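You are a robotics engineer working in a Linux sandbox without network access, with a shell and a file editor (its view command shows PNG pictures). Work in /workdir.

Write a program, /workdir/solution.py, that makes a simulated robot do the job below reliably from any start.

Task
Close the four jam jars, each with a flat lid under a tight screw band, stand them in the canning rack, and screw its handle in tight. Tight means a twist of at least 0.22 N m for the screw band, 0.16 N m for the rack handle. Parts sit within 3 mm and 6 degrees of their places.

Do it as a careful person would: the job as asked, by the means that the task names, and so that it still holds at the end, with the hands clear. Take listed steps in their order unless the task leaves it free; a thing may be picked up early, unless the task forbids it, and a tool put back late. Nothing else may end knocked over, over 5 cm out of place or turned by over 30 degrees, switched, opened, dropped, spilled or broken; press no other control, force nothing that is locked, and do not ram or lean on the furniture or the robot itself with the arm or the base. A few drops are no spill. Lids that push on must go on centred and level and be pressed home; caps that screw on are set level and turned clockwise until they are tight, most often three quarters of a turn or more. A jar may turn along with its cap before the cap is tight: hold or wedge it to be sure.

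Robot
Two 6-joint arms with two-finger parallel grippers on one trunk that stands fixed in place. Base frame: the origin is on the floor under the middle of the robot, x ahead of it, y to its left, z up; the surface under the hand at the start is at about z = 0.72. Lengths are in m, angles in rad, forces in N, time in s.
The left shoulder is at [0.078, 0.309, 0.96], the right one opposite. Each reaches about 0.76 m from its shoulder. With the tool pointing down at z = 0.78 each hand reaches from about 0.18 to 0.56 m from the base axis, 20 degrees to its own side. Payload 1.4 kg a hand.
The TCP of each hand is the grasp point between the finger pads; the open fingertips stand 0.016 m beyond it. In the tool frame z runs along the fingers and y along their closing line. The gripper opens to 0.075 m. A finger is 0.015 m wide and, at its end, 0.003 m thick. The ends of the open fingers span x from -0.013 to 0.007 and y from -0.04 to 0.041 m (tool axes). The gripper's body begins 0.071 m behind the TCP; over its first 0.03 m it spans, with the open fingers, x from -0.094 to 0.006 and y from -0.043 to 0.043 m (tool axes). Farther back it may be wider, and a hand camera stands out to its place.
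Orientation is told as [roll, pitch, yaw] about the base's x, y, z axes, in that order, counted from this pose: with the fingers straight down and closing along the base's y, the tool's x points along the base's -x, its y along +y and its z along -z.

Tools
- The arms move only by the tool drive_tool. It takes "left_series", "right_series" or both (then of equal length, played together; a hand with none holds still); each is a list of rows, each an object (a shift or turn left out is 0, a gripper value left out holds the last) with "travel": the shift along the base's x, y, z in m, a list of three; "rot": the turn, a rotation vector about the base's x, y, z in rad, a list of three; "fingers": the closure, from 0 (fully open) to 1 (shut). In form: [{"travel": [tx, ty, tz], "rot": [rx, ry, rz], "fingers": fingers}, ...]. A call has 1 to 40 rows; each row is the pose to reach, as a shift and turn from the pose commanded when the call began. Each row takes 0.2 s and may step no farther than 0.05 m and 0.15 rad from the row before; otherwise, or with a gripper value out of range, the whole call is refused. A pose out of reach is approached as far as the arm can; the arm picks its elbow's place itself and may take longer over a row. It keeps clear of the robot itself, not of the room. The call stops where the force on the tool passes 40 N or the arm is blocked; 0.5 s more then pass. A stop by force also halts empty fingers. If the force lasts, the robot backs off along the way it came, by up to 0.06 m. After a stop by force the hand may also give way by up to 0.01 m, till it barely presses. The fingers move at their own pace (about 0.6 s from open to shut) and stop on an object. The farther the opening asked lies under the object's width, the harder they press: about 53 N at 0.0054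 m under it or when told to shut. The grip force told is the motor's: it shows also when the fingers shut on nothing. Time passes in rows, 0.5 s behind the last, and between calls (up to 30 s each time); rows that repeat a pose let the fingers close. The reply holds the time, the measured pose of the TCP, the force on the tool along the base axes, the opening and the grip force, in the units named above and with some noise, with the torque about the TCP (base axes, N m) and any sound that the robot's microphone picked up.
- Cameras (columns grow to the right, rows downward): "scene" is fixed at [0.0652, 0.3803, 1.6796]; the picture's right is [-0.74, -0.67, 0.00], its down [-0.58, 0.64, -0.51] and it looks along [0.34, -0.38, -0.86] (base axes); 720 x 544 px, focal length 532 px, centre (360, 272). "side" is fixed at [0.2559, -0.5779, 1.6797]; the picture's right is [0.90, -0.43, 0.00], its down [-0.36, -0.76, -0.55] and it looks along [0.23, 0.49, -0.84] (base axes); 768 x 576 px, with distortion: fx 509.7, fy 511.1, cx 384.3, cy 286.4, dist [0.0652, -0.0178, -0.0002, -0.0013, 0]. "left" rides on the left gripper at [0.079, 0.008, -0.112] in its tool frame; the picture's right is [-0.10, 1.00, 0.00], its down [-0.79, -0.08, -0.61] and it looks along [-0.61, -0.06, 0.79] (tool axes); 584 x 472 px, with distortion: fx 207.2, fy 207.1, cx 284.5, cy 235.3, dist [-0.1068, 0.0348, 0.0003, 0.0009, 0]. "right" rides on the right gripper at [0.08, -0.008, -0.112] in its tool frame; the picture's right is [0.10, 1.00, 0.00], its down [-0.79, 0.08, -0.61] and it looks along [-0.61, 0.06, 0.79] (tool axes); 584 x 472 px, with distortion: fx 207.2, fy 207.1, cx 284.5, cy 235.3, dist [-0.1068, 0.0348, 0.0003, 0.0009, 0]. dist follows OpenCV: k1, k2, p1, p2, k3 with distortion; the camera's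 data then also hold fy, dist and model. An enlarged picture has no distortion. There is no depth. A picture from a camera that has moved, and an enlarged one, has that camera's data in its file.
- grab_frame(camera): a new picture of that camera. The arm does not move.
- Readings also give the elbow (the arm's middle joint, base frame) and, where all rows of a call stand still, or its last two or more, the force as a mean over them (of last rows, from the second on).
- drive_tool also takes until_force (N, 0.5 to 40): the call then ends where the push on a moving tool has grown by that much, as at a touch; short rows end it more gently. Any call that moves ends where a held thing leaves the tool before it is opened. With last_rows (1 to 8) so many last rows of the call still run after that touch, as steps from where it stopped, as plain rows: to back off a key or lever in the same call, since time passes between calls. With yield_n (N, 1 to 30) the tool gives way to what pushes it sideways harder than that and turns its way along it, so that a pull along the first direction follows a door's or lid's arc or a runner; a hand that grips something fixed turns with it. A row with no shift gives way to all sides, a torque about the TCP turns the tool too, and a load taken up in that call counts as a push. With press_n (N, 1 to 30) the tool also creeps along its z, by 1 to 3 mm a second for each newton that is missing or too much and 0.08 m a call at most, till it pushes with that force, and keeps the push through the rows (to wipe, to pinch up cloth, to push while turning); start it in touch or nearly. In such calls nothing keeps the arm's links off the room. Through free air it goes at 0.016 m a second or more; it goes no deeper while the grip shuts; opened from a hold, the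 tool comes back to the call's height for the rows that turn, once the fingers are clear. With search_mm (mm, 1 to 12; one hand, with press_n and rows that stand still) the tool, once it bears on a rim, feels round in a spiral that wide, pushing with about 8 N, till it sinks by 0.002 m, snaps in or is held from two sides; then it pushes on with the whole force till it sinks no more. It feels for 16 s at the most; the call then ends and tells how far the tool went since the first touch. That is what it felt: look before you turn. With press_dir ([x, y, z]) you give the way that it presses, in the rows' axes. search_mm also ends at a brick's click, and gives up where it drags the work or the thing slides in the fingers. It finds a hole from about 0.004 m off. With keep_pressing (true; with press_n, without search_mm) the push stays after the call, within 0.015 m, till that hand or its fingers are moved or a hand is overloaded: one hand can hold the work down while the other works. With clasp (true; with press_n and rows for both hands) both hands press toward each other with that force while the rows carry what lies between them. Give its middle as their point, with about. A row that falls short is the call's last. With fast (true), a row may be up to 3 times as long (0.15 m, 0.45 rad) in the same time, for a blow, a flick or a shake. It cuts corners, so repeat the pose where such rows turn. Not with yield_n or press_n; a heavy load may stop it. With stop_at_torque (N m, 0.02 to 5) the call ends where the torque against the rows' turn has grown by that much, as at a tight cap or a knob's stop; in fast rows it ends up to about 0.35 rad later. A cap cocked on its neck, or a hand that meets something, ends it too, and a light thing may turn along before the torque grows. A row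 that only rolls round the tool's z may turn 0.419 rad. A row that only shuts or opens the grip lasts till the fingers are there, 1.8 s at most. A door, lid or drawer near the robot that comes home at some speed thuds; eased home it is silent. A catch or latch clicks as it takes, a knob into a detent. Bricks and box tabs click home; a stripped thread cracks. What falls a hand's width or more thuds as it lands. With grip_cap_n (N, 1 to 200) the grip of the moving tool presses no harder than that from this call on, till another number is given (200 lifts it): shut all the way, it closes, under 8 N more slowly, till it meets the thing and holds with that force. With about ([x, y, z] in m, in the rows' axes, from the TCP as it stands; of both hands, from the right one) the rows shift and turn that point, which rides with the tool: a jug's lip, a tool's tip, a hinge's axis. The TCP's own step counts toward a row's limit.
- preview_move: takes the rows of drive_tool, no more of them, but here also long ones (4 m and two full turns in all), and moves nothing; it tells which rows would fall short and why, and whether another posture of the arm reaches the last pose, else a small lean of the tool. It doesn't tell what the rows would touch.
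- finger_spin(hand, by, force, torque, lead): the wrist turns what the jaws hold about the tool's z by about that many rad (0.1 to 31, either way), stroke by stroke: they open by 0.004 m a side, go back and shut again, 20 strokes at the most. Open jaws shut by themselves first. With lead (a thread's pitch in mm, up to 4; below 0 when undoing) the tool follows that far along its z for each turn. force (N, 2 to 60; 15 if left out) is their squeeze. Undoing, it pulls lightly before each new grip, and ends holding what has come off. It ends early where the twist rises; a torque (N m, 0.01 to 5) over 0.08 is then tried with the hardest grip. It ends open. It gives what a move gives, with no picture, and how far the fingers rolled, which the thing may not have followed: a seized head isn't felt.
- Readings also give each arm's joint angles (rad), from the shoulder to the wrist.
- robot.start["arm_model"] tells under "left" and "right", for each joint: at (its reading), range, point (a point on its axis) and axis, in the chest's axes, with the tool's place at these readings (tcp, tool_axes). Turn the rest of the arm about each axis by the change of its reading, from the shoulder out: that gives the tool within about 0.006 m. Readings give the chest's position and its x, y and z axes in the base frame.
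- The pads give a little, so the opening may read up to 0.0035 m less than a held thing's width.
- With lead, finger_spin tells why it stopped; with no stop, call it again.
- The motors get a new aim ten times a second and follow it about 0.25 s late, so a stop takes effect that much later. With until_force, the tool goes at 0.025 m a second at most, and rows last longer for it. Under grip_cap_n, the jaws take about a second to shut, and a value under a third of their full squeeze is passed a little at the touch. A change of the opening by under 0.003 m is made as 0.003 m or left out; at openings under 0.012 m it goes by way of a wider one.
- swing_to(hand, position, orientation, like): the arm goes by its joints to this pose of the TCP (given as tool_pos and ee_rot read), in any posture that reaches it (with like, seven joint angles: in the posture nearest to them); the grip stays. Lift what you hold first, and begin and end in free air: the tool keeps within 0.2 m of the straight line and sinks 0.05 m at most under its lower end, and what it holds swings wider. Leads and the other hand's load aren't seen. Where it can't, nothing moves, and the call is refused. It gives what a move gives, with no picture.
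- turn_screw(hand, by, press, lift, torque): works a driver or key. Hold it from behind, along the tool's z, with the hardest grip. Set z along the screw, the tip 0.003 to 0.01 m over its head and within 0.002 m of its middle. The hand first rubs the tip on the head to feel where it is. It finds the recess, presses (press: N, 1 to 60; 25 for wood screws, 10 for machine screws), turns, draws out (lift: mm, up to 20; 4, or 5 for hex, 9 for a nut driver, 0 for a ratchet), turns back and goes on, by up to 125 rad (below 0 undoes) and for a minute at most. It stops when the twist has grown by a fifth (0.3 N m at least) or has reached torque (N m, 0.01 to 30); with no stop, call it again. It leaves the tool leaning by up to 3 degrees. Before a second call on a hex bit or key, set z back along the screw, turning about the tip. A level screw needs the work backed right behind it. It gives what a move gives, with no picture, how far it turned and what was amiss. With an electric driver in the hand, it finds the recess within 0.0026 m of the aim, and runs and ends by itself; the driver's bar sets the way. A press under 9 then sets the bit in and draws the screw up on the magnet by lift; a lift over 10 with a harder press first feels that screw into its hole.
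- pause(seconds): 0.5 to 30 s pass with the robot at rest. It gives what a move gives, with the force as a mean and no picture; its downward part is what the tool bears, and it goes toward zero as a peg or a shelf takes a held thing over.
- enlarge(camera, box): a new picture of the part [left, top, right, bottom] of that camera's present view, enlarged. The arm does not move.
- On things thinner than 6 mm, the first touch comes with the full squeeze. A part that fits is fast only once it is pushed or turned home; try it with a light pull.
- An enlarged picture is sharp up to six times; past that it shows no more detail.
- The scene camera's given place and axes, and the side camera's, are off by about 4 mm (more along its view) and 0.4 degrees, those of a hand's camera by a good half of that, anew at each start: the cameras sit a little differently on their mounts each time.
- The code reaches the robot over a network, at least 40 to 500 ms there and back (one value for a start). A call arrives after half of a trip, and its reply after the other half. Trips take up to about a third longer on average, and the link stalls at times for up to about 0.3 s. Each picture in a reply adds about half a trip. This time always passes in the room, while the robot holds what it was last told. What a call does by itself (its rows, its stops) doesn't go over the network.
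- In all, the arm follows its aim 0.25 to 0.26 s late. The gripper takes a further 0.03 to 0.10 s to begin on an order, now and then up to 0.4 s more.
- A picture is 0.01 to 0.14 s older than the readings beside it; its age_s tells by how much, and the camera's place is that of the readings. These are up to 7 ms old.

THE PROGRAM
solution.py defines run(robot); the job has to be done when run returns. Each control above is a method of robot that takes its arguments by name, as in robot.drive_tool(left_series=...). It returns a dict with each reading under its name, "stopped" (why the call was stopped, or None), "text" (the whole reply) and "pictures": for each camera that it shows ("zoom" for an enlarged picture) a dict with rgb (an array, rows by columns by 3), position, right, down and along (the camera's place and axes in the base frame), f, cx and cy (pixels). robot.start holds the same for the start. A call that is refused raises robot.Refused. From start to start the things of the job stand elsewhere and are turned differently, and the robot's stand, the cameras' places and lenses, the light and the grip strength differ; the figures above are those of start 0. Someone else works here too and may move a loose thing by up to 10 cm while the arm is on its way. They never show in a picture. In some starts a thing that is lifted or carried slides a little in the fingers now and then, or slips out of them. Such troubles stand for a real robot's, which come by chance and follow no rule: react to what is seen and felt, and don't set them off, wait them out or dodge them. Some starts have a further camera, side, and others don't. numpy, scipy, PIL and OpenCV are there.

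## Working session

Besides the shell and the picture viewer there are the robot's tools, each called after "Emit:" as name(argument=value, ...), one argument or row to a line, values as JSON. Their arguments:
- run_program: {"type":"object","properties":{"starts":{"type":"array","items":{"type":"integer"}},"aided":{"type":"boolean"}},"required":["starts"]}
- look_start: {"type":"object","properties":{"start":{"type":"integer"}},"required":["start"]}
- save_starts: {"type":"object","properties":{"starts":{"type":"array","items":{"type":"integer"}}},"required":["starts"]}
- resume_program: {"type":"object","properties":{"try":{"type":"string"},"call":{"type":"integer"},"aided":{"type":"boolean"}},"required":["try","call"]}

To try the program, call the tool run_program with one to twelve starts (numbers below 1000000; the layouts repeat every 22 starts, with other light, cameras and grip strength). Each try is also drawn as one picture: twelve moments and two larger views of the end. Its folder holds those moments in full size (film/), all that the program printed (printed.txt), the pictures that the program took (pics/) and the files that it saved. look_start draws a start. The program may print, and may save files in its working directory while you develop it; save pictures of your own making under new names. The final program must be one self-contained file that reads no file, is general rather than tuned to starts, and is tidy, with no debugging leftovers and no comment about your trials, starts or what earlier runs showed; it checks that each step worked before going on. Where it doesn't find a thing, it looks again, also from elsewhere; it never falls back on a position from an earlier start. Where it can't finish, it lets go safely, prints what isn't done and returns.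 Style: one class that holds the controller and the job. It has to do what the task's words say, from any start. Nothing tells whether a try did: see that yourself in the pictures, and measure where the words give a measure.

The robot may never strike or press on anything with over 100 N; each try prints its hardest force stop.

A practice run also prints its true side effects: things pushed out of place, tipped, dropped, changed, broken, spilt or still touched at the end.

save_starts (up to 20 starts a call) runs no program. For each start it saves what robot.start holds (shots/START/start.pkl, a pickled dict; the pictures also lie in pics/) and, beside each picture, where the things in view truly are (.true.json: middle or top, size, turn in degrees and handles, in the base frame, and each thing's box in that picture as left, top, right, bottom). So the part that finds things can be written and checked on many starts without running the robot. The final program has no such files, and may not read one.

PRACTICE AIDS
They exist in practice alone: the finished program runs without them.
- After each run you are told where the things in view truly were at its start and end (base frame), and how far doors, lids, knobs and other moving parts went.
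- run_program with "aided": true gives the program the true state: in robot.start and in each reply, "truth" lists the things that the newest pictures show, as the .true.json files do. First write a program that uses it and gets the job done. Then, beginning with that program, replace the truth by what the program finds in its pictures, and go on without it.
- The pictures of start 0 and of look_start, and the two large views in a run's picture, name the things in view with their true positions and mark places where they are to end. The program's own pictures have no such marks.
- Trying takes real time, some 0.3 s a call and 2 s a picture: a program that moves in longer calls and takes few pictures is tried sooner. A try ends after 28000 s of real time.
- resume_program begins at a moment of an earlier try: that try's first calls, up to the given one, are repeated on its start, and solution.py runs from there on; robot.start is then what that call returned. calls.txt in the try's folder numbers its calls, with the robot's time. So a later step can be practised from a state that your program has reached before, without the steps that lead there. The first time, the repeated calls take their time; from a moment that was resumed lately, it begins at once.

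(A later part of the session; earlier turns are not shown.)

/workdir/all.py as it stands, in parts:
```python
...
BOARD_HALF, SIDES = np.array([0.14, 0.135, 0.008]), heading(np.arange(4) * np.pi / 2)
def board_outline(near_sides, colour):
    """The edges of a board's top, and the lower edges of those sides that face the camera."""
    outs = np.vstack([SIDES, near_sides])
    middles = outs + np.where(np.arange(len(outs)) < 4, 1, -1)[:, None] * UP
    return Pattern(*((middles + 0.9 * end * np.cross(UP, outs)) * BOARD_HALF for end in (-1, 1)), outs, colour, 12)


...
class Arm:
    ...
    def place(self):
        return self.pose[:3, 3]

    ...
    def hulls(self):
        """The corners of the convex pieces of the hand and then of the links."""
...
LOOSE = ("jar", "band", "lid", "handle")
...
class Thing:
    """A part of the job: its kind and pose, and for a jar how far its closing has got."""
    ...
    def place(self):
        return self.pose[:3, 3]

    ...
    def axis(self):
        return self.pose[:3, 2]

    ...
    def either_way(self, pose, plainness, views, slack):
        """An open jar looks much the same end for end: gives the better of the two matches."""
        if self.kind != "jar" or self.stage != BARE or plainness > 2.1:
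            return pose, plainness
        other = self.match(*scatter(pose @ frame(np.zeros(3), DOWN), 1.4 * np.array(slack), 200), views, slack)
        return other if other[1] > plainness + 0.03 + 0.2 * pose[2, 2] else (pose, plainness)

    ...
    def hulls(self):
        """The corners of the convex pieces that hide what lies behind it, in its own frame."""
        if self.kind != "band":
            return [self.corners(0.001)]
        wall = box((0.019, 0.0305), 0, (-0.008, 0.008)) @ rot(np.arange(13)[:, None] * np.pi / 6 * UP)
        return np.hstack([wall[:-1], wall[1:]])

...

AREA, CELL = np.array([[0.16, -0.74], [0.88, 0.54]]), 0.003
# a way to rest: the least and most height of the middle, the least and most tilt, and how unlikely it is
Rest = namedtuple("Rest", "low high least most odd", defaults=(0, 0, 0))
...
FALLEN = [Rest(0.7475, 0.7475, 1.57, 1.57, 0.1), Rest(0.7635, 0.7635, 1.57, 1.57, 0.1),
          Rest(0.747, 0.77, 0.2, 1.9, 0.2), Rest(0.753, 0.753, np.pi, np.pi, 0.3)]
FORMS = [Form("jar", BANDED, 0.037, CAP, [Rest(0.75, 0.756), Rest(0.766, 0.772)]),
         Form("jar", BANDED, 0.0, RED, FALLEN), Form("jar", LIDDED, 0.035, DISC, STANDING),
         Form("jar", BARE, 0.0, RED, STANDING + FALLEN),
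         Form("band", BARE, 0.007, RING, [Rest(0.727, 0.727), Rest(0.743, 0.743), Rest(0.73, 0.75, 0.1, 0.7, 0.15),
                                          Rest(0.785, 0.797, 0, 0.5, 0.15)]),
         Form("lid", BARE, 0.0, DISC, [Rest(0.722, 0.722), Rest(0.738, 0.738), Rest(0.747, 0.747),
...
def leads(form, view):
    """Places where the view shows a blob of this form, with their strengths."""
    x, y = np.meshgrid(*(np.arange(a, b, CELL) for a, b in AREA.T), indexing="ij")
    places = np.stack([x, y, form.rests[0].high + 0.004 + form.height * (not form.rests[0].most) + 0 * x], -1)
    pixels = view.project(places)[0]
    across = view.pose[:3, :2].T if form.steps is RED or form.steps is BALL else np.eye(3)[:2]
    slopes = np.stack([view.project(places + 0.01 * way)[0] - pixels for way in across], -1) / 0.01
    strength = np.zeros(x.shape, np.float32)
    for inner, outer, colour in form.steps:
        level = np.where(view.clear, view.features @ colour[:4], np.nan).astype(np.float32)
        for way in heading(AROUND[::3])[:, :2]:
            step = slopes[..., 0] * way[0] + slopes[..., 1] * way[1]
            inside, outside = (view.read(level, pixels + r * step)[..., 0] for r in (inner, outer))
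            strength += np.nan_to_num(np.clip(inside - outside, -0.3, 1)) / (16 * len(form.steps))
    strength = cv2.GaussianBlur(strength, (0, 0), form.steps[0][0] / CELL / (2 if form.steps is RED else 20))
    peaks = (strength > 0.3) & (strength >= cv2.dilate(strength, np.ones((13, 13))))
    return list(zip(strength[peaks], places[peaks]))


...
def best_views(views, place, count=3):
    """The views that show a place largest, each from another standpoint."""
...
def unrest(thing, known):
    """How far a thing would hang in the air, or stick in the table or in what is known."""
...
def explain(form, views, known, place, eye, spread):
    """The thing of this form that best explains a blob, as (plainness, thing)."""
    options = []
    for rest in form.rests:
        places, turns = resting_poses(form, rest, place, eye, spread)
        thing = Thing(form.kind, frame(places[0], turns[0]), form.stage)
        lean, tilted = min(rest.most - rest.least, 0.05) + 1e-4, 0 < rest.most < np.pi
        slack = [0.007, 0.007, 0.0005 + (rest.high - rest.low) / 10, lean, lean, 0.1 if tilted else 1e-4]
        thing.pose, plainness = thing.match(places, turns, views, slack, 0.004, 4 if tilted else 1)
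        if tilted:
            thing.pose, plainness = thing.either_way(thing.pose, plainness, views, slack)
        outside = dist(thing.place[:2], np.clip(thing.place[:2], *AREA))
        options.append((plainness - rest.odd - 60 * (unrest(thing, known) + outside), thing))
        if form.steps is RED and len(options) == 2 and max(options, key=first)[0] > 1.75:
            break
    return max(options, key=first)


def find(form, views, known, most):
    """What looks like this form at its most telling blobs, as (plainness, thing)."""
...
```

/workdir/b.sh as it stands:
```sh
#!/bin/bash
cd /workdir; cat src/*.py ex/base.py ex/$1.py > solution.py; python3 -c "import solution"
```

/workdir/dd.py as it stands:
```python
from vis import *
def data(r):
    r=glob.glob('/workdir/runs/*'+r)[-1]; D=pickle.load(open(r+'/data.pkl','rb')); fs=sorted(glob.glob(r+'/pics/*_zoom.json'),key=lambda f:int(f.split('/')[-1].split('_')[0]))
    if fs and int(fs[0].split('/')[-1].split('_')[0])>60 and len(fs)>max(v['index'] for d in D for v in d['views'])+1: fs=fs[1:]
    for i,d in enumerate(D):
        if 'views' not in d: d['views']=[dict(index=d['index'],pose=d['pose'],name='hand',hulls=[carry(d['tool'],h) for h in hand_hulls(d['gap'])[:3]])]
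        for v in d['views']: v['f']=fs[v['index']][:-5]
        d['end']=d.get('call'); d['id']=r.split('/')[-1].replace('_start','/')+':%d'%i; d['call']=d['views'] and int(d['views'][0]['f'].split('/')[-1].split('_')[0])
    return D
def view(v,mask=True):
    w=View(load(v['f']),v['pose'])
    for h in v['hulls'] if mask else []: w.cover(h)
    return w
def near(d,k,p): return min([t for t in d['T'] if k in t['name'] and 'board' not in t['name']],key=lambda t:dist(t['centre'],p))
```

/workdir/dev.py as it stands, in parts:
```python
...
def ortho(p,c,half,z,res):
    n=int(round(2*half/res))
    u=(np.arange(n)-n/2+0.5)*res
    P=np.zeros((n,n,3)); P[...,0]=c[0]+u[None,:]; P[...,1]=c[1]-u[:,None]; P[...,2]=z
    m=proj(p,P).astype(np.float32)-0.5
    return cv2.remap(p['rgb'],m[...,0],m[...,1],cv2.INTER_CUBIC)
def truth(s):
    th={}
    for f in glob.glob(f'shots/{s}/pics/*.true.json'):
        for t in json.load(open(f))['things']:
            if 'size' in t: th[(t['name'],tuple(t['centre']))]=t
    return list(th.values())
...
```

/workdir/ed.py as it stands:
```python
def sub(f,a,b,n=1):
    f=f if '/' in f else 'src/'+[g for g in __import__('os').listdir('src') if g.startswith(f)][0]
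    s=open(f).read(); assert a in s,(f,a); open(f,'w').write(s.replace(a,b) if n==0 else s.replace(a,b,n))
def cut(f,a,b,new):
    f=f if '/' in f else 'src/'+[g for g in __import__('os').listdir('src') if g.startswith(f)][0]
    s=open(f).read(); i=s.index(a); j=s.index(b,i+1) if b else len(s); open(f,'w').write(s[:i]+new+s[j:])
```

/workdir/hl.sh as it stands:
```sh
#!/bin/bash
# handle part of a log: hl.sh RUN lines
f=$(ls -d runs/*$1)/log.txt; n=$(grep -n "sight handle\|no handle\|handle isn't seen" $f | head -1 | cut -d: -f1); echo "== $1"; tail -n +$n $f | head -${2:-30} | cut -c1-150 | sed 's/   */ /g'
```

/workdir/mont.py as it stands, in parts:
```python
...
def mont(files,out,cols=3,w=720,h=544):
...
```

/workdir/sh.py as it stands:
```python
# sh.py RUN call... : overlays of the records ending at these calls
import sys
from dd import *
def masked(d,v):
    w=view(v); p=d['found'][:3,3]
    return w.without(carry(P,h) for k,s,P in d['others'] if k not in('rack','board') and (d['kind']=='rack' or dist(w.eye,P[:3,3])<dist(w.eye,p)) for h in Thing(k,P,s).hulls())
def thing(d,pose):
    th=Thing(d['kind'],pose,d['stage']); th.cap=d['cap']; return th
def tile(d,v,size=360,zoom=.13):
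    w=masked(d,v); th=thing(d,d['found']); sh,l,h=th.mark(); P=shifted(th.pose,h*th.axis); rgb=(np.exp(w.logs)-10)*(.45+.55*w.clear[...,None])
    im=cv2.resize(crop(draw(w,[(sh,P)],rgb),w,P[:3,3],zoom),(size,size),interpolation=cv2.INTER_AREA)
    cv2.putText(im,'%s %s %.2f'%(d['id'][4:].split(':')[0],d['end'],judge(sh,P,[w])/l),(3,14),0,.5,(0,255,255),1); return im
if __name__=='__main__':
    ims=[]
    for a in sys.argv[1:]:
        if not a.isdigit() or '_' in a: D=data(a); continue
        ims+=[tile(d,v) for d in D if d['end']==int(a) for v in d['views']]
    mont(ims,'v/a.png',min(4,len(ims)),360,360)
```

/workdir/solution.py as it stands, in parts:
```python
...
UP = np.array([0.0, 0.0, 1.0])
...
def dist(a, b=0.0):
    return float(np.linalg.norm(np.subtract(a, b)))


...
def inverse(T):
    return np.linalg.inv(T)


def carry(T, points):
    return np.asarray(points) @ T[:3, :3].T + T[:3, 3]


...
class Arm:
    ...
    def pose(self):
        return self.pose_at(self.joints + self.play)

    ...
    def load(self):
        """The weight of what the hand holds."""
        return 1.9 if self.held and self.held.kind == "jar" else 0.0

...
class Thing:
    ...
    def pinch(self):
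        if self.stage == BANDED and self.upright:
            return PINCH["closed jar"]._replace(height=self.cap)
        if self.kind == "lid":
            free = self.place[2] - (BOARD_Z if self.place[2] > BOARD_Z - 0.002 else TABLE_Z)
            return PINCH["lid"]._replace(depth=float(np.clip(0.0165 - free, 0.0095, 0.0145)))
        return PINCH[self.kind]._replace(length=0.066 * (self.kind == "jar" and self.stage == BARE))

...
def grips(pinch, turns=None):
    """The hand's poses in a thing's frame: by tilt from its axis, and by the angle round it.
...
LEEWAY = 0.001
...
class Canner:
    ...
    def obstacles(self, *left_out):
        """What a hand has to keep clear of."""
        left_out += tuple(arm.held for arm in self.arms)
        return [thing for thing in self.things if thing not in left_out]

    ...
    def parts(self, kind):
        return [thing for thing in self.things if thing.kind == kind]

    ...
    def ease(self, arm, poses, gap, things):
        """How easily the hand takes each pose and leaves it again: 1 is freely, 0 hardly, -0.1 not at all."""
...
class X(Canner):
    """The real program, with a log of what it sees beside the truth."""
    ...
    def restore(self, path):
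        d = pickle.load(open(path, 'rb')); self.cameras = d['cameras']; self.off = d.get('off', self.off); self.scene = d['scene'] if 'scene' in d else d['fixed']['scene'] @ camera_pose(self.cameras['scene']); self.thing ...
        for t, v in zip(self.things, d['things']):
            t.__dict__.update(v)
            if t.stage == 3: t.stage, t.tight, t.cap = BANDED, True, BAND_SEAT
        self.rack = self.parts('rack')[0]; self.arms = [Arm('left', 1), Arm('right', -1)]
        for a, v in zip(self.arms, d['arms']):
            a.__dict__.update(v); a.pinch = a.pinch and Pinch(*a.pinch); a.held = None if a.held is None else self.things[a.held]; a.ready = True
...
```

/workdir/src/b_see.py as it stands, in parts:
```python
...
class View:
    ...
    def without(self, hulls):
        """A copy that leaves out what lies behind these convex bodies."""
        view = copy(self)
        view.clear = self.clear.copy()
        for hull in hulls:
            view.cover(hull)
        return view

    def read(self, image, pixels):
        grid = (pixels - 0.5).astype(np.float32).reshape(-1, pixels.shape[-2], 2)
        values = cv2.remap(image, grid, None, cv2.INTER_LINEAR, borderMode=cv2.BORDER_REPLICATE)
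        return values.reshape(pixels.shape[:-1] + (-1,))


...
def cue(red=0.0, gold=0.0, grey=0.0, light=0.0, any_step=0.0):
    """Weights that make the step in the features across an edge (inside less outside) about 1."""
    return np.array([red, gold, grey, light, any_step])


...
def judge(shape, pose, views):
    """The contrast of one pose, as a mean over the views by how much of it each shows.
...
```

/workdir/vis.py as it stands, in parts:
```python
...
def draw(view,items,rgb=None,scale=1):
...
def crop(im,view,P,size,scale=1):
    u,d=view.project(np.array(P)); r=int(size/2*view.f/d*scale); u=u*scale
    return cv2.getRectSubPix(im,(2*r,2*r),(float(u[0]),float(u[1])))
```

View /workdir/v/a.png

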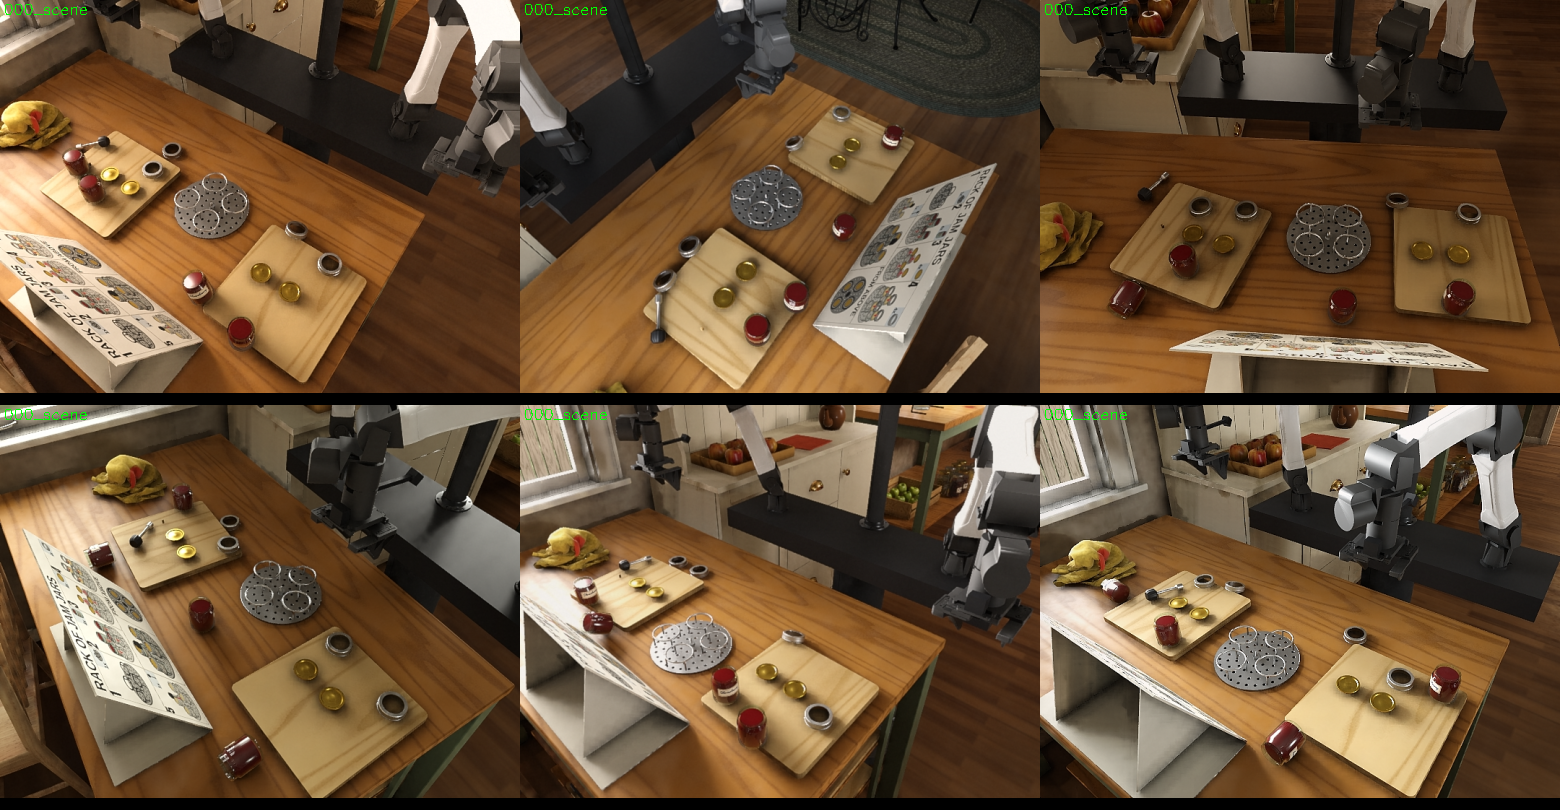

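```bash
cd /workdir; for r in runs/029_*; do echo -n "${r:14} "; grep "sight handle" $r/log.txt | awk '{printf "%s:%s ", $1, $4}' | cut -c1-230; echo; done; grep -c . runs/029_*/log.txt | tr '\n' ' '
```

```text
113 711:0.4 770:0.5 839:0.4 

114 
116 771:2.5 806:1.0 886:0.7 

120 683:2.7 713:1.6 715:1.4 735:1.5 754:1.5 776:1.5 795:1.3 814:1.4 832:1.4 850:1.3 871:1.4 883:1.4 

121 646:1.7 679:1.4 681:1.7 699:1.7 724:1.8 745:1.7 766:1.4 768:1.4 770:1.1 780:1.3 782:1.3 784:1.3 794:1.3 796:1.3 798:1.3 808:1.3 810:1.1 812:1.1 822:1.2 824:1.2 826:1.2 836:1.3 868:0.2 

122 843:2.7 891:2.1 893:1.9 910:1.7 924:2.0 940:1.7 954:1.9 1088:1.2 

125 871:2.1 900:2.1 902:1.6 919:1.6 962:0.4 1113:0.8 

126 
127 
129 677:2.3 733:1.8 735:1.9 769:0.2 

130 643:2.7 660:2.4 662:2.2 713:1.2 715:1.7 735:1.6 755:1.5 774:1.5 792:1.5 811:1.4 833:1.4 852:1.5 875:1.5 889:1.6 

131 733:2.1 759:1.9 762:1.4 784:1.3 802:1.3 822:1.2 840:1.2 863:1.2 885:1.2 906:1.2 927:1.2 939:1.4 

runs/029_start113/log.txt:234 runs/029_start114/log.txt:367 runs/029_start116/log.txt:262 runs/029_start120/log.txt:252 runs/029_start121/log.txt:274 runs/029_start122/log.txt:293 runs/029_start125/log.txt:308 runs/029_start126/log.txt:118 runs/029_start127/log.txt:326 runs/029_start129/log.txt:251 runs/029_start130/log.txt:244 runs/029_start131/log.txt:254 
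```

```bash
cd /workdir; python3 sh.py 029_start116 806 029_start131 802 029_start121 770 810 029_start129 769 029_start125 962 029_start120 795 029_start122 924; ./hl.sh 029_start116 22;  ./hl.sh 029_start129 30
```

```text
== 029_start116
771 sight handle 2.5 v1 moved 2.0 -4.6 0.0 err -4.9 -4.6 2.2 tilt 102/96
776 grasp right handle [ 0.56 -0.574 0.742] gap 30.8 lean 21 to axis 83
779 grip handle 2.4 slid -2.1 -0.3 1.2 0.4deg err -1.9 1.9 -2.3 tilt 1/6
790 gauge v7 foot moved 7.0 -4.8 2.1 tilt 6.0/6 relerr -0.1 1.0 -0.5
799 settle 8 3.3 [ 0.44 -0.14 0.84]
800 insert 8.5 12.2 13.8 15.9 17.2 13.6 13.6 16.0 16.5 1.2
806 sight handle 1.0 v2 moved 0.0 0.0 0.0 err -0.3 -0.5 1.4 | rack 0.0 0.0 -50.0
806 !! the handle isn't where it should be @mount/sight/sight
839 survey 13 views 22s missing [0, 0, 0, 1]
839 step 1997.9 [3, 3, 3, 3]
839 !! the handle isn't seen @steps_left
871 survey 13 views 20s missing [0, 0, 0, 1]
871 step 2094.1 [3, 3, 3, 3]
871 !! the handle isn't seen @steps_left
882 survey 5 views 7s missing [0, 0, 0, 0]
882 new board [0.561 0.159 0.728] err -2.7 578.6
882 new handle [0.622 0.544 0.734] err 179.1 693.4 -52.6 tilt 81/0 | rack 0.0 0.0 -50.0
882 step 2120.2 [3, 3, 3, 3]
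886 sight handle 0.7 v2 moved 0.0 0.0 0.0 err 179.1 693.4 -52.6 tilt 81/0 | rack 0.0 0.0 -50.0
886 !! the handle isn't where it should be @mount/fetch/take/sight/sight
920 survey 13 views 18s missing [0, 0, 0, 1]
920 step 2225.4 [3, 3, 3, 3]
== 029_start129
677 sight handle 2.3 v1 moved 0.4 4.4 0.1 err -1.5 -0.3 0.7 tilt 83/84
681 grasp right handle [ 0.55 -0.438 0.75 ] gap 31.1 lean 38 to axis -45
684 grip handle 2.1 slid 1.8 -0.7 -0.8 1.2deg err 0.6 0.8 3.3 tilt 0/2
695 gauge v8 foot moved -2.0 -0.3 -2.6 tilt 1.1/2 relerr 0.3 -0.5 -0.9
703 settle 7 0.5 [ 0.51 -0.06 0.84]
712 settle 6 5.4 [ 0.51 -0.06 0.84]
717 settle 2 5.7 [ 0.5 -0.06 0.84]
728 settle 8 1.9 [ 0.51 -0.06 0.85]
729 insert 13.0 11.7 12.7 15.8 16.0 17.2 14.2 14.6 8.7 12.4 16.3 15.2 15.1 14.3 18.2 16.7 10.8 7.4 12.9 13.2 22.8 10.2 9.3 12.6 12.4 16.1 15.5 16.1
733 sight handle 1.8 v1 moved 0.8 -3.3 0.3 err -0.6 0.9 1.5 | rack 0.0 0.0 -50.0
733 step 1813.2 [3, 3, 3, 3]
735 sight handle 1.9 v1 moved 2.8 -0.0 0.1 err 2.2 0.9 1.5 | rack 0.0 0.0 -50.0
739 settle 3 10.6 [ 0.52 -0.06 0.84]
739 grasp right handle [ 0.511 -0.063 0.789] gap 56.1 lean 15 to axis 15
739 !! the hand doesn't get to the handle @screw_in/regrip/take/grasp/grasp
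765 survey 9 views 12s missing [0, 0, 0, 0]
765 new handle [ 0.177 -0.116 0.763] err -331.8 -52.0 -24.2 tilt 46/0 | rack 0.0 0.0 -50.0
765 step 1897.4 [3, 3, 3, 3]
769 sight handle 0.2 v2 moved 0.0 0.0 0.0 err -331.8 -52.0 -24.2 tilt 46/0 | rack 0.0 0.0 -50.0
769 !! the handle isn't where it should be @mount/fetch/take/sight/sight
802 survey 13 views 24s missing [0, 0, 0, 1]
802 step 2007.1 [3, 3, 3, 3]
802 !! the handle isn't seen @steps_left
834 survey 13 views 21s missing [0, 0, 0, 1]
834 step 2105.9 [3, 3, 3, 3]
834 !! the handle isn't seen @steps_left
864 survey 13 views 16s missing [0, 0, 0, 1]
864 step 2199.1 [3, 3, 3, 3]
864 !! the handle isn't seen @steps_left
896 survey 13 views 24s missing [0, 0, 0, 1]
```

View /workdir/v/a.png

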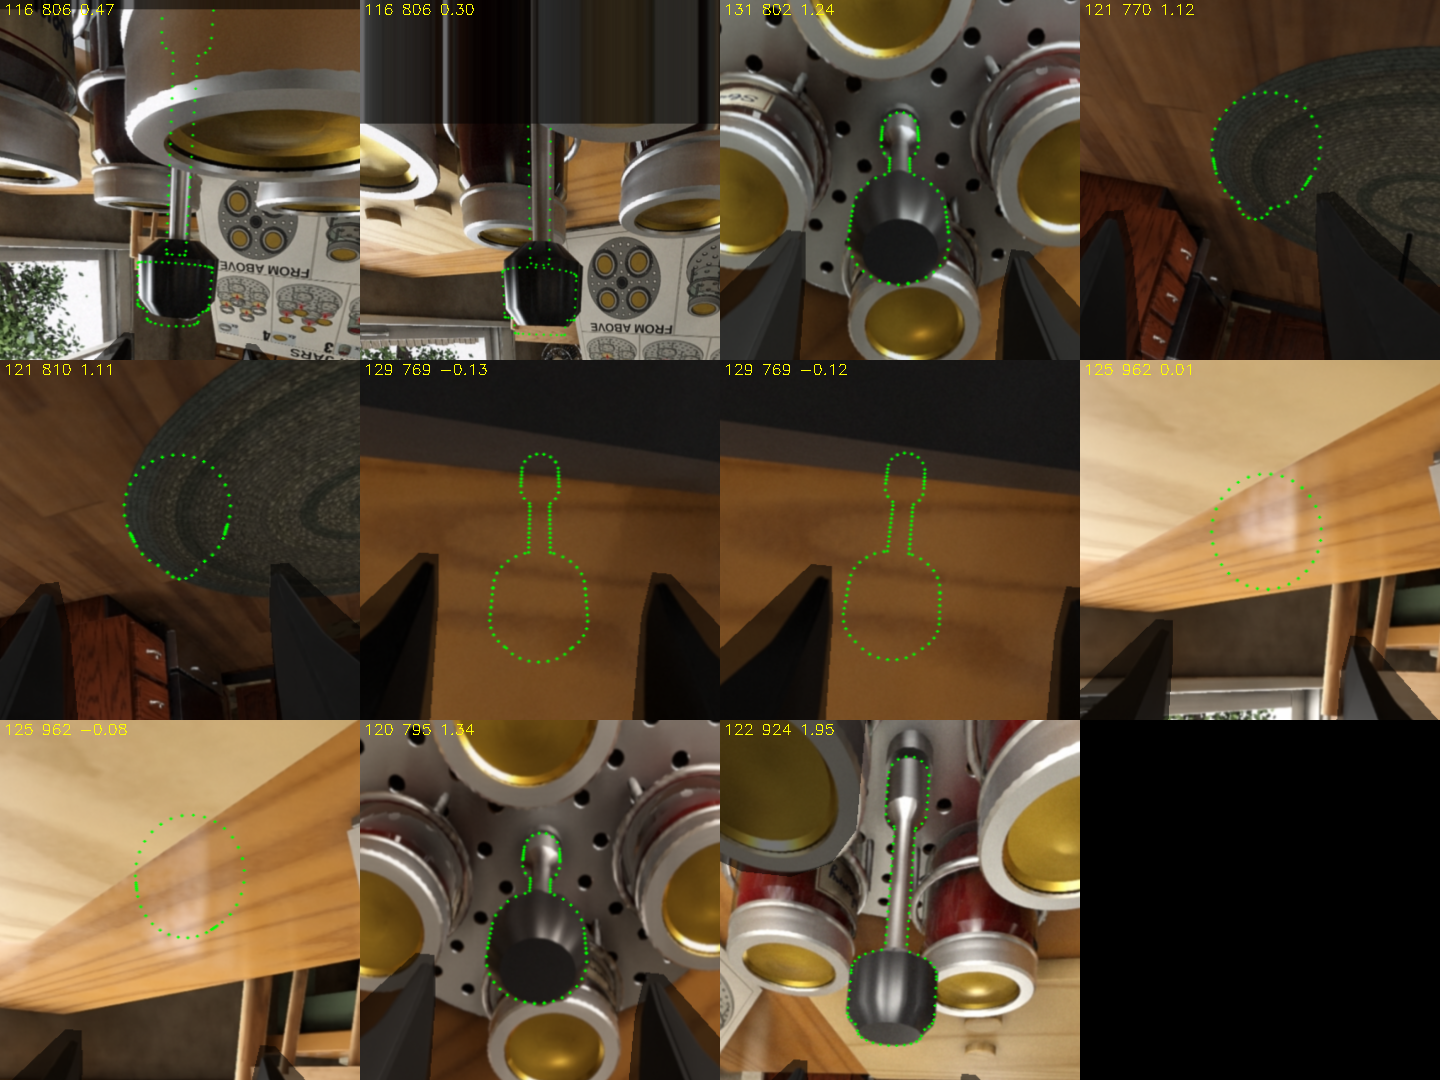

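```bash
cd /workdir; export OMP_NUM_THREADS=1; ls runs/029_start113/ck* | tail -12 | tr '\n' ' '; cat > t68.py <<'E'
import pickle,sys
from solution import *
import mock
c=X.__new__(X); c.robot=type('R',(),{})(); c.restore('runs/029_start113/'+sys.argv[1]); c.lost=[];c.ghosts=[];c.random=np.random.default_rng(0);c.troubles=0;c.leeway=LEEWAY
h=c.parts('handle')[0]; print(h.place,h.axis); b=min(c.parts('board'),key=lambda b:dist(b.place,h.place))
L=inverse(b.pose)@h.pose; print('in board',L[:3,3],L[:3,2],'knob',carry(L,.037*UP),'foot',carry(L,-.051*UP))
arm=c.arms[1]
for gap in(.056,.046,.04):
  for lw in (.001,.004):
    c.leeway=lw; P=h.pinch._replace(gap=gap); e=c.ease(arm,h.pose@grips(P),gap,c.obstacles(h)); print(gap,lw,e.max(),(e>0).sum())
E
python3 t68.py ck_0664.pkl; python3 - <<'E'
import cv2,dev,numpy as np,glob
p=dev.load('shots/3/pics/000_scene'); a=dev.ortho(p,(.476,-.462),.09,.74,.0003)
p=dev.load('shots/25/pics/000_scene'); b=dev.ortho(p,(.476,-.462),.09,.74,.0003)
cv2.imwrite('v/a.png',np.hstack([a,b])[...,::-1])
E
```

```text
runs/029_start113/ck_0567.pkl runs/029_start113/ck_0591.pkl runs/029_start113/ck_0613.pkl runs/029_start113/ck_0634.pkl runs/029_start113/ck_0664.pkl runs/029_start113/ck_0677.pkl runs/029_start113/ck_0697.pkl runs/029_start113/ck_0707.pkl runs/029_start113/ck_0745.pkl runs/029_start113/ck_0766.pkl runs/029_start113/ck_0804.pkl runs/029_start113/ck_0835.pkl [ 0.47572259 -0.46283824  0.74067785] [ 0.66897512 -0.72696052 -0.15492157]
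in board [-0.09377991 -0.12758966  0.0127221 ] [ 0.66546179 -0.73018013 -0.15491155] knob [-0.06915782 -0.15460632  0.00699037] foot [-0.12771846 -0.09035047  0.02062259]
0.056 0.001 -0.10489303628483312 0
0.056 0.004 0.05504332912167876 4
0.046 0.001 0.019835430697007304 2
0.046 0.004 0.3198354306970073 22
0.04 0.001 0.15542329904162233 10
0.04 0.004 0.4554232990416223 35
```

View /workdir/v/a.png

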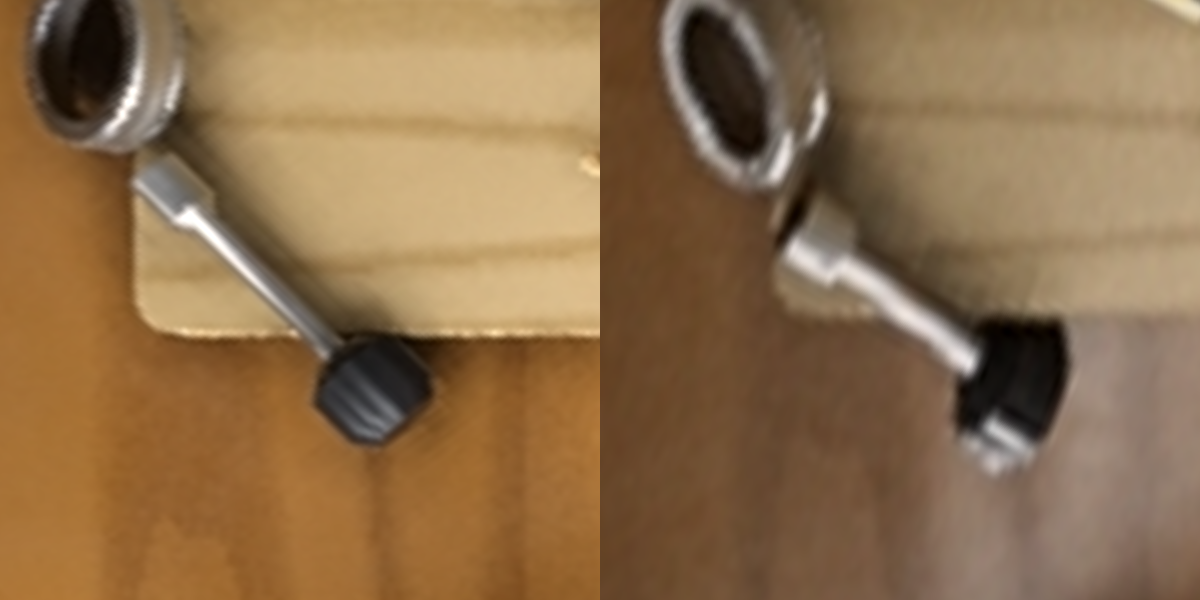

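```bash
cd /workdir; for r in runs/02[89]_*; do python3 - $r <<'E'
import sys,re
L=open(sys.argv[1]+'/log.txt').read().split('\n')
for i,l in enumerate(L):
    if '!!' in l and ('held thing' in l or 'slipped' in l):
        g=[x for x in L[:i] if ' grasp ' in x][-1].split(); new=[]
        for x in L[i+1:]:
            if ' step ' in x: break
            if ' new ' in x: new.append(re.sub(r'\s+',' ',x.split('new')[1]).split('|')[0])
        print(sys.argv[1][5:].replace('_start','/'),l.split()[0],g[3],l.split('@')[-1][:32],';'.join(new)[:110])
E
done; cat runs/02[89]_*/log.txt | grep '!!' | sed 's/^[0-9]* !! //; s/@.*//' | sort | uniq -c | sort -rn | head -30
```

```text
028/90 136 jar bench/put/bring/travel 
028/93 227 jar screw_on/tighten/travel 
029/114 88 jar bench/put/bring/travel 
029/114 259 jar screw_on/tighten/travel  board [0.483 0.327 0.728] err -74.6 700.2; jar [ 0.309 -0.456 0.753] err -0.5 2.1 0.0
029/114 786 jar bench/put/bring/travel  board [0.46 0.047 0.728] err -45.1 -186.3; jar 2 [ 0.304 -0.436 0.753] err 0.1 1.1 0.0 
029/114 1003 jar bench/fetch/put/bring/check_grip  board [0.459 0.037 0.728] err -47.6 -196.3; jar [ 0.289 -0.222 0.748] err 0.1 1.5 -0.4 tilt 90/90; jar 1 [ 0.
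029/127 273 jar bench/put/bring/travel  jar [ 0.225 -0.16 0.756] err 25.4 4.7 8.0 tilt 35/90
029/127 852 jar rack_jar/bring/travel  board [ 0.553 -0.353 0.728] err 10.0 -580.8; jar 2 [0.3 0.183 0.747] err 1.4 -0.7 -1.1 tilt 90/90 
029/129 571 jar rack_jar/bring/travel  board [0.538 0.205 0.728] err -16.6 543.9; jar 2 [ 0.347 -0.318 0.747] err 0.3 0.3 -1.2 tilt 90/89 
     29 the handle isn't seen 
     22 the jar isn't where it should be 
     13 the jar isn't where it was 
     13 the handle isn't where it should be 
     12 the rack isn't where it should be 
     11 no handle is within reach 
      9 the fingers missed the jar 
      7 the right camera faces away 
      7 no room to put the lid 
      7 no lid is seen 
      6 the hand doesn't get to the lid 
      6 no jar is within reach 
      6 a jar isn't seen 
      5 the lid doesn't sit on its jar 
      5 the handle isn't where it was 
      4 the hand doesn't get to the handle 
      3 the handle doesn't get tight 
      2 the rack isn't where it was 
      2 the lid isn't where it should be 
      2 the hand doesn't get to the jar 
      2 the fingers missed the lid 
      2 the fingers missed the handle 
      2 stopped in row 8 (right hand): the held thing left 
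      2 stopped in row 6 (left hand): the held thing left  
      1 there is no free way 
      1 the lid isn't where it was 
      1 the jar has slipped 
      1 the hand fell short of its pose 
      1 the hand doesn't get to the band 
      1 the band isn't where it should be 
```

```bash
cd /workdir; grep -H "faces away\|rack isn't\|no lid is seen\|missed the jar\|missed the lid\|no free way\|fell short" runs/02[89]_*/log.txt | grep '!!' | sed 's/runs.0//; s/_start/\//; s/.log.txt:/ /; s/!! the //' | awk '{k=$1; $1=""; c=$2; $2=""; key=k $0; a[key]=a[key] " " c} END{for(k in a) print k, a[k]}' | sort | cut -c1-170
```

```text
28/105  fingers missed the jar @bench/fetch/take/grasp/grasp  98 111 123 136 150 162 174
28/88  rack isn't where it was @mount/bring  1473
28/89  rack isn't where it should be @mount/bring/sight/sight  683 697 711 725 738
28/90  fingers missed the lid @cover/fetch/take/grasp/grasp  393
28/92  hand fell short of its pose @bench/fetch/take/grasp/grasp/settle  589
28/93  rack isn't where it was @mount/bring  1130
28/95  right camera faces away @mount/bring/sight/sight/look_at/look/look  679 691 703 715 725 736 747
28/97  rack isn't where it should be @mount/bring/sight/sight  664 675 686 697 708 719 730
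29/114  !! there is no free way @cover/square/travel  643
29/114  fingers missed the jar @bench/fetch/take/grasp/grasp  337
29/125  fingers missed the lid @cover/fetch/take/grasp/grasp  623
29/127  !! no lid is seen @cover  1046 1084 1120 1156 1192 1228 1264
29/127  fingers missed the jar @bench/fetch/take/grasp/grasp  994
```

```bash
cd /workdir; export OMP_NUM_THREADS=1; python3 - <<'E'
from ed import *
sub('e_z',"AREA, CELL = np.array([[0.16, -0.74], [0.88, 0.54]]), 0.003","AREA, MARGIN, CELL = np.array([[0.25, -0.62], [0.8, 0.38]]), 0.08, 0.003")
sub('e_z',"np.arange(a, b, CELL) for a, b in AREA.T","np.arange(a - MARGIN, b + MARGIN, CELL) for a, b in AREA.T")
sub('e_z',"plainness - rest.odd - 60 * (unrest(thing, known) + outside)","plainness - rest.odd - 60 * unrest(thing, known) - 12 * outside")
sub('e_z',"Rest(0.747, 0.77, 0.2, 1.9, 0.2), Rest(0.753, 0.753, np.pi, np.pi, 0.3)]","Rest(0.747, 0.77, 0.2, 1.9, 0.2), Rest(0.753, 0.757, np.pi, np.pi, 0.3)]")
sub('e_world',"plainness + 0.03 + 0.2 * pose[2, 2]","plainness + 0.03 + 0.35 * pose[2, 2]")
E
./b.sh go; cat > t69.py <<'E'
import sys,time
from sh import *
for r,c in [('029_start114',259),('029_start114',786),('029_start114',1003),('029_start127',273),('029_start127',852),('029_start129',571)][int(sys.argv[1])::2]:
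    D=data(r); i=[i for i,d in enumerate(D) if d['tag']=='survey' and d['end']>c][0]; d=D[i]; old=D[i-1]['others']
    V=[view(v) for v in d['views']]; known=[Thing(k,P,s) for k,s,P in d['others'] if k!='jar' or any(dist(P[:3,3],Q[:3,3])<.02 for _,_,Q in old)]
    V=[v.without(carry(t.pose,h) for t in known if t.kind in LOOSE for h in t.hulls()) for v in V]
    print(r,c,d['end'],len(V),[(np.round(t['centre'],3).tolist(),t['tilt']) for t in d['T'] if 'jam jar' in t['name'] and 'board' not in t['name'] and min(dist(k.place,t['centre']) for k in known if k.kind=='jar')>.02])
    for f in FORMS[:4]:
        t0=time.time(); F=sorted(find(f,V,known,4),key=first,reverse=True)
        print('  ',f.stage,f.height,'%ds'%(time.time()-t0),' | '.join('%.2f %s %s'%(p,t.place.round(3),t.axis.round(1)) for p,t in F if p>.8))
E
(python3 t69.py 0 > m1.txt & python3 t69.py 1 > m2.txt; wait); cat m1.txt m2.txt
```

```text
029_start114 259 272 5 [([0.272, 0.213, 0.748], 89)]
   2 0.037 0s 
   2 0.0 6s 
   1 0.035 0s 
   0 0.0 7s 
029_start114 1003 1042 15 [([0.308, -0.439, 0.753], 0), ([0.293, -0.225, 0.748], 90)]
   2 0.037 0s 1.76 [ 0.303 -0.435  0.751] [0. 0. 1.]
   2 0.0 18s 1.00 [ 0.289 -0.223  0.748] [-0.1  1.   0. ]
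   1 0.035 1s 1.08 [ 0.305 -0.433  0.752] [ 0. -0.  1.]
   0 0.0 20s 1.95 [ 0.289 -0.223  0.747] [0. 1. 0.]
029_start127 852 865 5 [([0.301, 0.194, 0.748], 90)]
   2 0.037 0s 
   2 0.0 6s 1.61 [0.3   0.183 0.747] [-0.8  0.6  0. ]
   1 0.035 0s 
   0 0.0 20s 1.05 [0.305 0.179 0.748] [-0.8  0.6 -0. ] | 1.03 [0.305 0.179 0.749] [-0.8  0.6 -0. ]
029_start114 786 820 13 [([0.4, 0.237, 0.769], 0)]
   2 0.037 0s 
   2 0.0 10s 
   1 0.035 1s 
   0 0.0 14s 
029_start127 273 298 9 [([0.337, 0.141, 0.753], 0), ([0.202, -0.154, 0.748], 90)]
   2 0.037 0s 
   2 0.0 10s 1.00 [0.332 0.13  0.747] [-1.  -0.1  0. ]
   1 0.035 0s 
   0 0.0 8s 1.75 [0.335 0.131 0.753] [0. 0. 1.] | 1.04 [ 0.224 -0.16   0.756] [-0.6 -0.1  0.8]
029_start129 571 584 5 [([0.35, -0.317, 0.748], 89)]
   2 0.037 0s 
   2 0.0 11s 1.62 [ 0.347 -0.318  0.747] [-0.4  0.9  0. ]
   1 0.035 0s 
   0 0.0 17s 1.15 [ 0.347 -0.318  0.747] [-0.4  0.9  0. ]
```

```bash
cd /workdir; export OMP_NUM_THREADS=1; cat > t70.py <<'E'
from sh import *
ims=[]
for r,c,p in [('029_start114',272,[0.272,0.213,0.748]),('029_start114',1042,[0.293,-0.225,0.748]),('029_start127',298,[0.202,-0.154,0.748]),('029_start127',865,[0.301,0.194,0.748])]:
    d=[d for d in data(r) if d['tag']=='survey' and d['end']==c][0]; V=best_views([view(v) for v in d['views']],np.array(p),4)
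    for w in (V*4)[:3]: ims.append(cv2.resize(crop(((np.exp(w.logs)-10)*(.45+.55*w.clear[...,None])).clip(0,255).astype(np.uint8),w,np.array(p),.16),(260,260)))
mont(ims,'v/a.png',6,260,260)
E
python3 t70.py; grep -n -A14 "^259 !!" runs/029_start114/log.txt | cut -c1-150 | sed 's/   */ /g'; grep -B8 -A3 "^1003 !!" runs/029_start114/log.txt | cut -c1-150 | sed 's/   */ /g'
```

```text
88:259 !! stopped in row 6 (left hand): the held thing left @screw_on/tighten/travel
89-272 survey 5 views 18s missing [0, 0, 0, 0]
90-272 old jar 2 [0.286 0.152 0.753] err 18.3 -62.2 5.0 tilt 0/89 | lid -14.0 29.0 0.0 t89 | band -13.0 27.0 0.0 t89
91-272 new board [0.483 0.327 0.728] err -74.6 700.2
92-272 new jar [ 0.309 -0.456 0.753] err -0.5 2.1 0.0
93-272 step 693.7 [0, 0, 2, 0]
94-276 sight jar 2 0.3 v2 moved 0.0 0.0 0.0 cap 29.5 err 18.3 -62.2 5.0 tilt 0/89 | lid -14.0 29.0 0.0 t89 | band -13.0 27.0 0.0 t89
95-276 !! the jar isn't where it should be @screw_on/regrip/take/sight/sight
96-314 survey 15 views 168s missing [0, 1, 1, 0]
97-314 new board [0.501 0.312 0.728] err -5.1 78.2
98-314 new jar [ 0.309 -0.456 0.753] err -0.4 1.2 0.0
99-314 new jar [0.274 0.208 0.747] err 6.1 -6.2 -0.7 tilt 90/89
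100-314 step 875.5 [0, 0, 0, 0]
101-316 sight jar 2.1 v1 moved -0.7 0.0 0.1 err 0.6 0.1 1.1
102-318 grasp left jar [0.307 0.262 0.754] gap 54.9 lean 0 to axis 0
961 !! the jar isn't where it was @bench/fetch/take
995 survey 13 views 171s missing [0, 0, 0, 0]
995 new board [0.448 0.042 0.728] err -58.6 -191.7
995 new jar 2 [ 0.303 -0.435 0.753] err -0.4 2.4 0.0 | lid 1.0 0.0 33.0 | band 0.0 0.0 30.0
995 step 3139.5 [0, 3, 2, 3]
997 sight jar 1.2 v1 moved -3.7 2.9 2.6 err 1.8 1.6 3.7 tilt 178/0
1001 grasp left jar [0.308 0.265 0.757] gap 54.3 lean 41 to axis 139
1003 grip jar 0.0 slid 0.0 0.0 0.0 0.0deg ?
1003 !! the jar has slipped @bench/fetch/put/bring/check_grip/check_grip
1042 survey 15 views 85s missing [0, 1, 0, 0]
1042 new board [0.459 0.037 0.728] err -47.6 -196.3
1042 new jar [ 0.289 -0.222 0.748] err 0.1 1.5 -0.4 tilt 90/90
```

View /workdir/v/a.png

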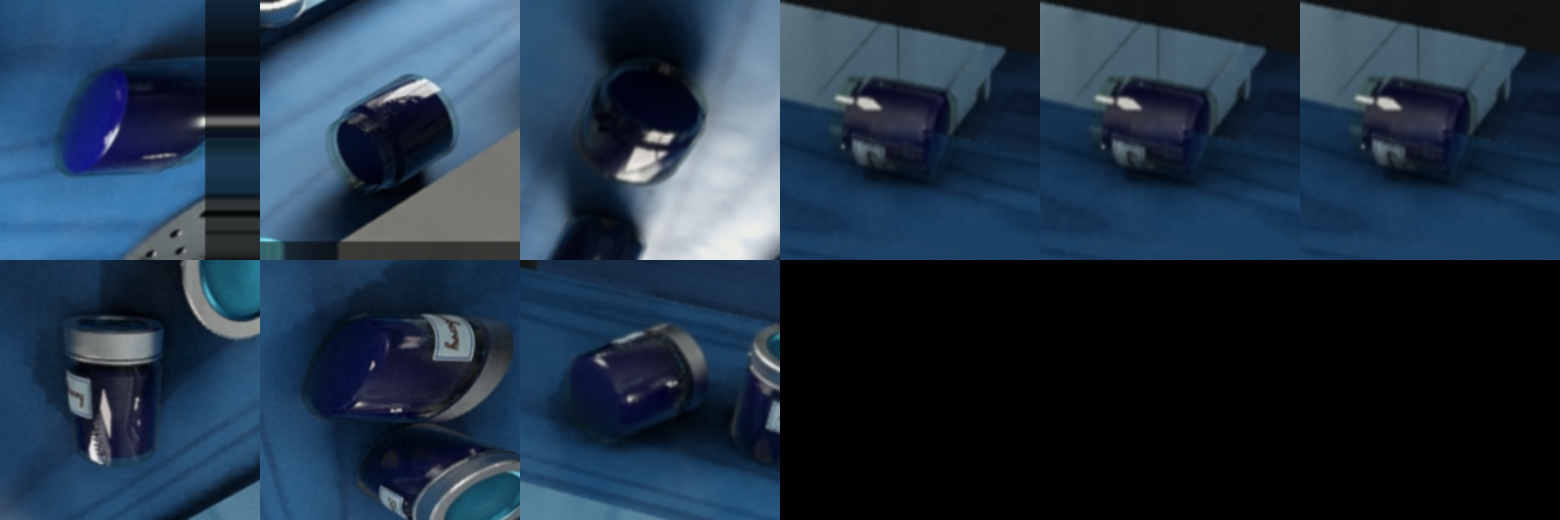

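```bash
cd /workdir; export OMP_NUM_THREADS=1; cat > t71.py <<'E'
from sh import *
import dev
for r in sorted(glob.glob('runs/029_*')):
    n=int(r.split('start')[1]); TB=[t for k in (n%22,n%22+22) if k<40 for t in dev.truth(k) if 'board' in t['name']]; s=''
    for d in data(r[5:]):
        if d['tag']=='survey':
            TT=[t for t in d['T'] if 'board' in t['name']]
            s+=' %d:'%d['end']+'/'.join('%.0f'%(1e3*min([dist(P[:2,3],t['centre'][:2]) for t in TT+TB])) for k,_,P in d['others'] if k=='board')
    print(n,s[:170])
E
python3 t71.py
```

```text
113  65:3/4 677:3/4 697:3/4 707:3/4 745:3/4 766:3/4 804:3/4 835:3/4
114  66:8/6 96:76/6 272:98/6 314:80/6 376:212/6 672:186/6 727:208/6 780:212/6 820:191/6 959:201/6 995:200/6 1042:201/6 1080:202/6 1253:12/6 1291:9/6 1344:200/6 1381:201/6 142
116  70:9/14 100:9/14 172:9/14 529:9/14 839:9/14 871:9/14 882:9/14 920:9/14 951:9/14 981:9/14 1011:9/14
120  68:6/6 122:6/6 182:6/6 892:6/6
121  66:8/7 441:8/7 764:8/7 778:8/7 792:8/7 806:8/7 820:8/7 834:8/7 864:8/7
122  106:10/11 141:10/11 223:10/11 269:10/11 286:10/11 992:10/11 1023:10/11 1054:10/11 1086:10/11 1130:10/11 1161:10/11 1192:10/11
125  66:9/9 169:9/9 524:9/9 546:9/9 556:9/9 566:9/9 607:9/9 638:9/9 728:9/9 958:9/9 995:9/9 1025:9/9 1055:9/9 1087:9/9 1108:9/9 1148:9/9
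126  86:6/6 144:6/6 154:6/6 302:6/6 307:6/6 312:6/6 317:6/6 322:6/6 327:6/6 332:6/6
127  77:11/10 113:11/10 123:11/10 172:11/10 233:11/10 243:11/10 260:11/10 298:11/10 326:11/10 400:11/10 865:11/10 947:11/10 985:11/10 1027:11/10 1084:11/10 1120:11/10 1156:11
129  65:4/4 123:4/4 584:3/4 765:4/4 802:4/4 834:4/4 864:4/4 896:4/4 916:4/4 947:4/4
130  66:8/9 898:8/9
131  79:3/3 157:3/3 948:3/3
```

```bash
cd /workdir; export OMP_NUM_THREADS=1; cat > t71.py <<'E'
from sh import *
D=[d for d in data('029_start114') if d['tag']=='survey']; B0=[P for k,_,P in D[0]['others'] if k=='board'][0]; ims=[]
for d in D[:6]:
    V=[view(v) for v in d['views'][:3]]; B=[P for k,_,P in d['others'] if k=='board'][0]
    o=board_outline(SIDES[:0], cue(grey=1.8, light=0.8)); o2=lambda P:board_outline(SIDES[SIDES @ carry(inverse(P), V[0].eye) > 0.2], cue(0, 0, 0.6, 0.3, 1.2))
    print(d['end'],[(round(judge(o,P,V),2),round(judge(o2(P),P,V),2)) for P in (B0,B)])
    w=V[2]; ims.append(draw(w,[(o2(B0),B0),(o2(B),B)],(np.exp(w.logs)-10)*(.45+.55*w.clear[...,None])))
mont([ims[0],ims[1],ims[4]],'v/a.png',3,520,400)
E
python3 t71.py
```

```text
66 [(0.27, 0.28), (0.27, 0.28)]
96 [(0.27, 0.27), (0.27, 0.29)]
272 [(0.21, 0.23), (0.09, 0.18)]
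314 [(0.27, 0.26), (0.29, 0.23)]
376 [(0.27, 0.28), (0.55, 0.33)]
672 [(0.21, 0.18), (0.43, 0.34)]
```

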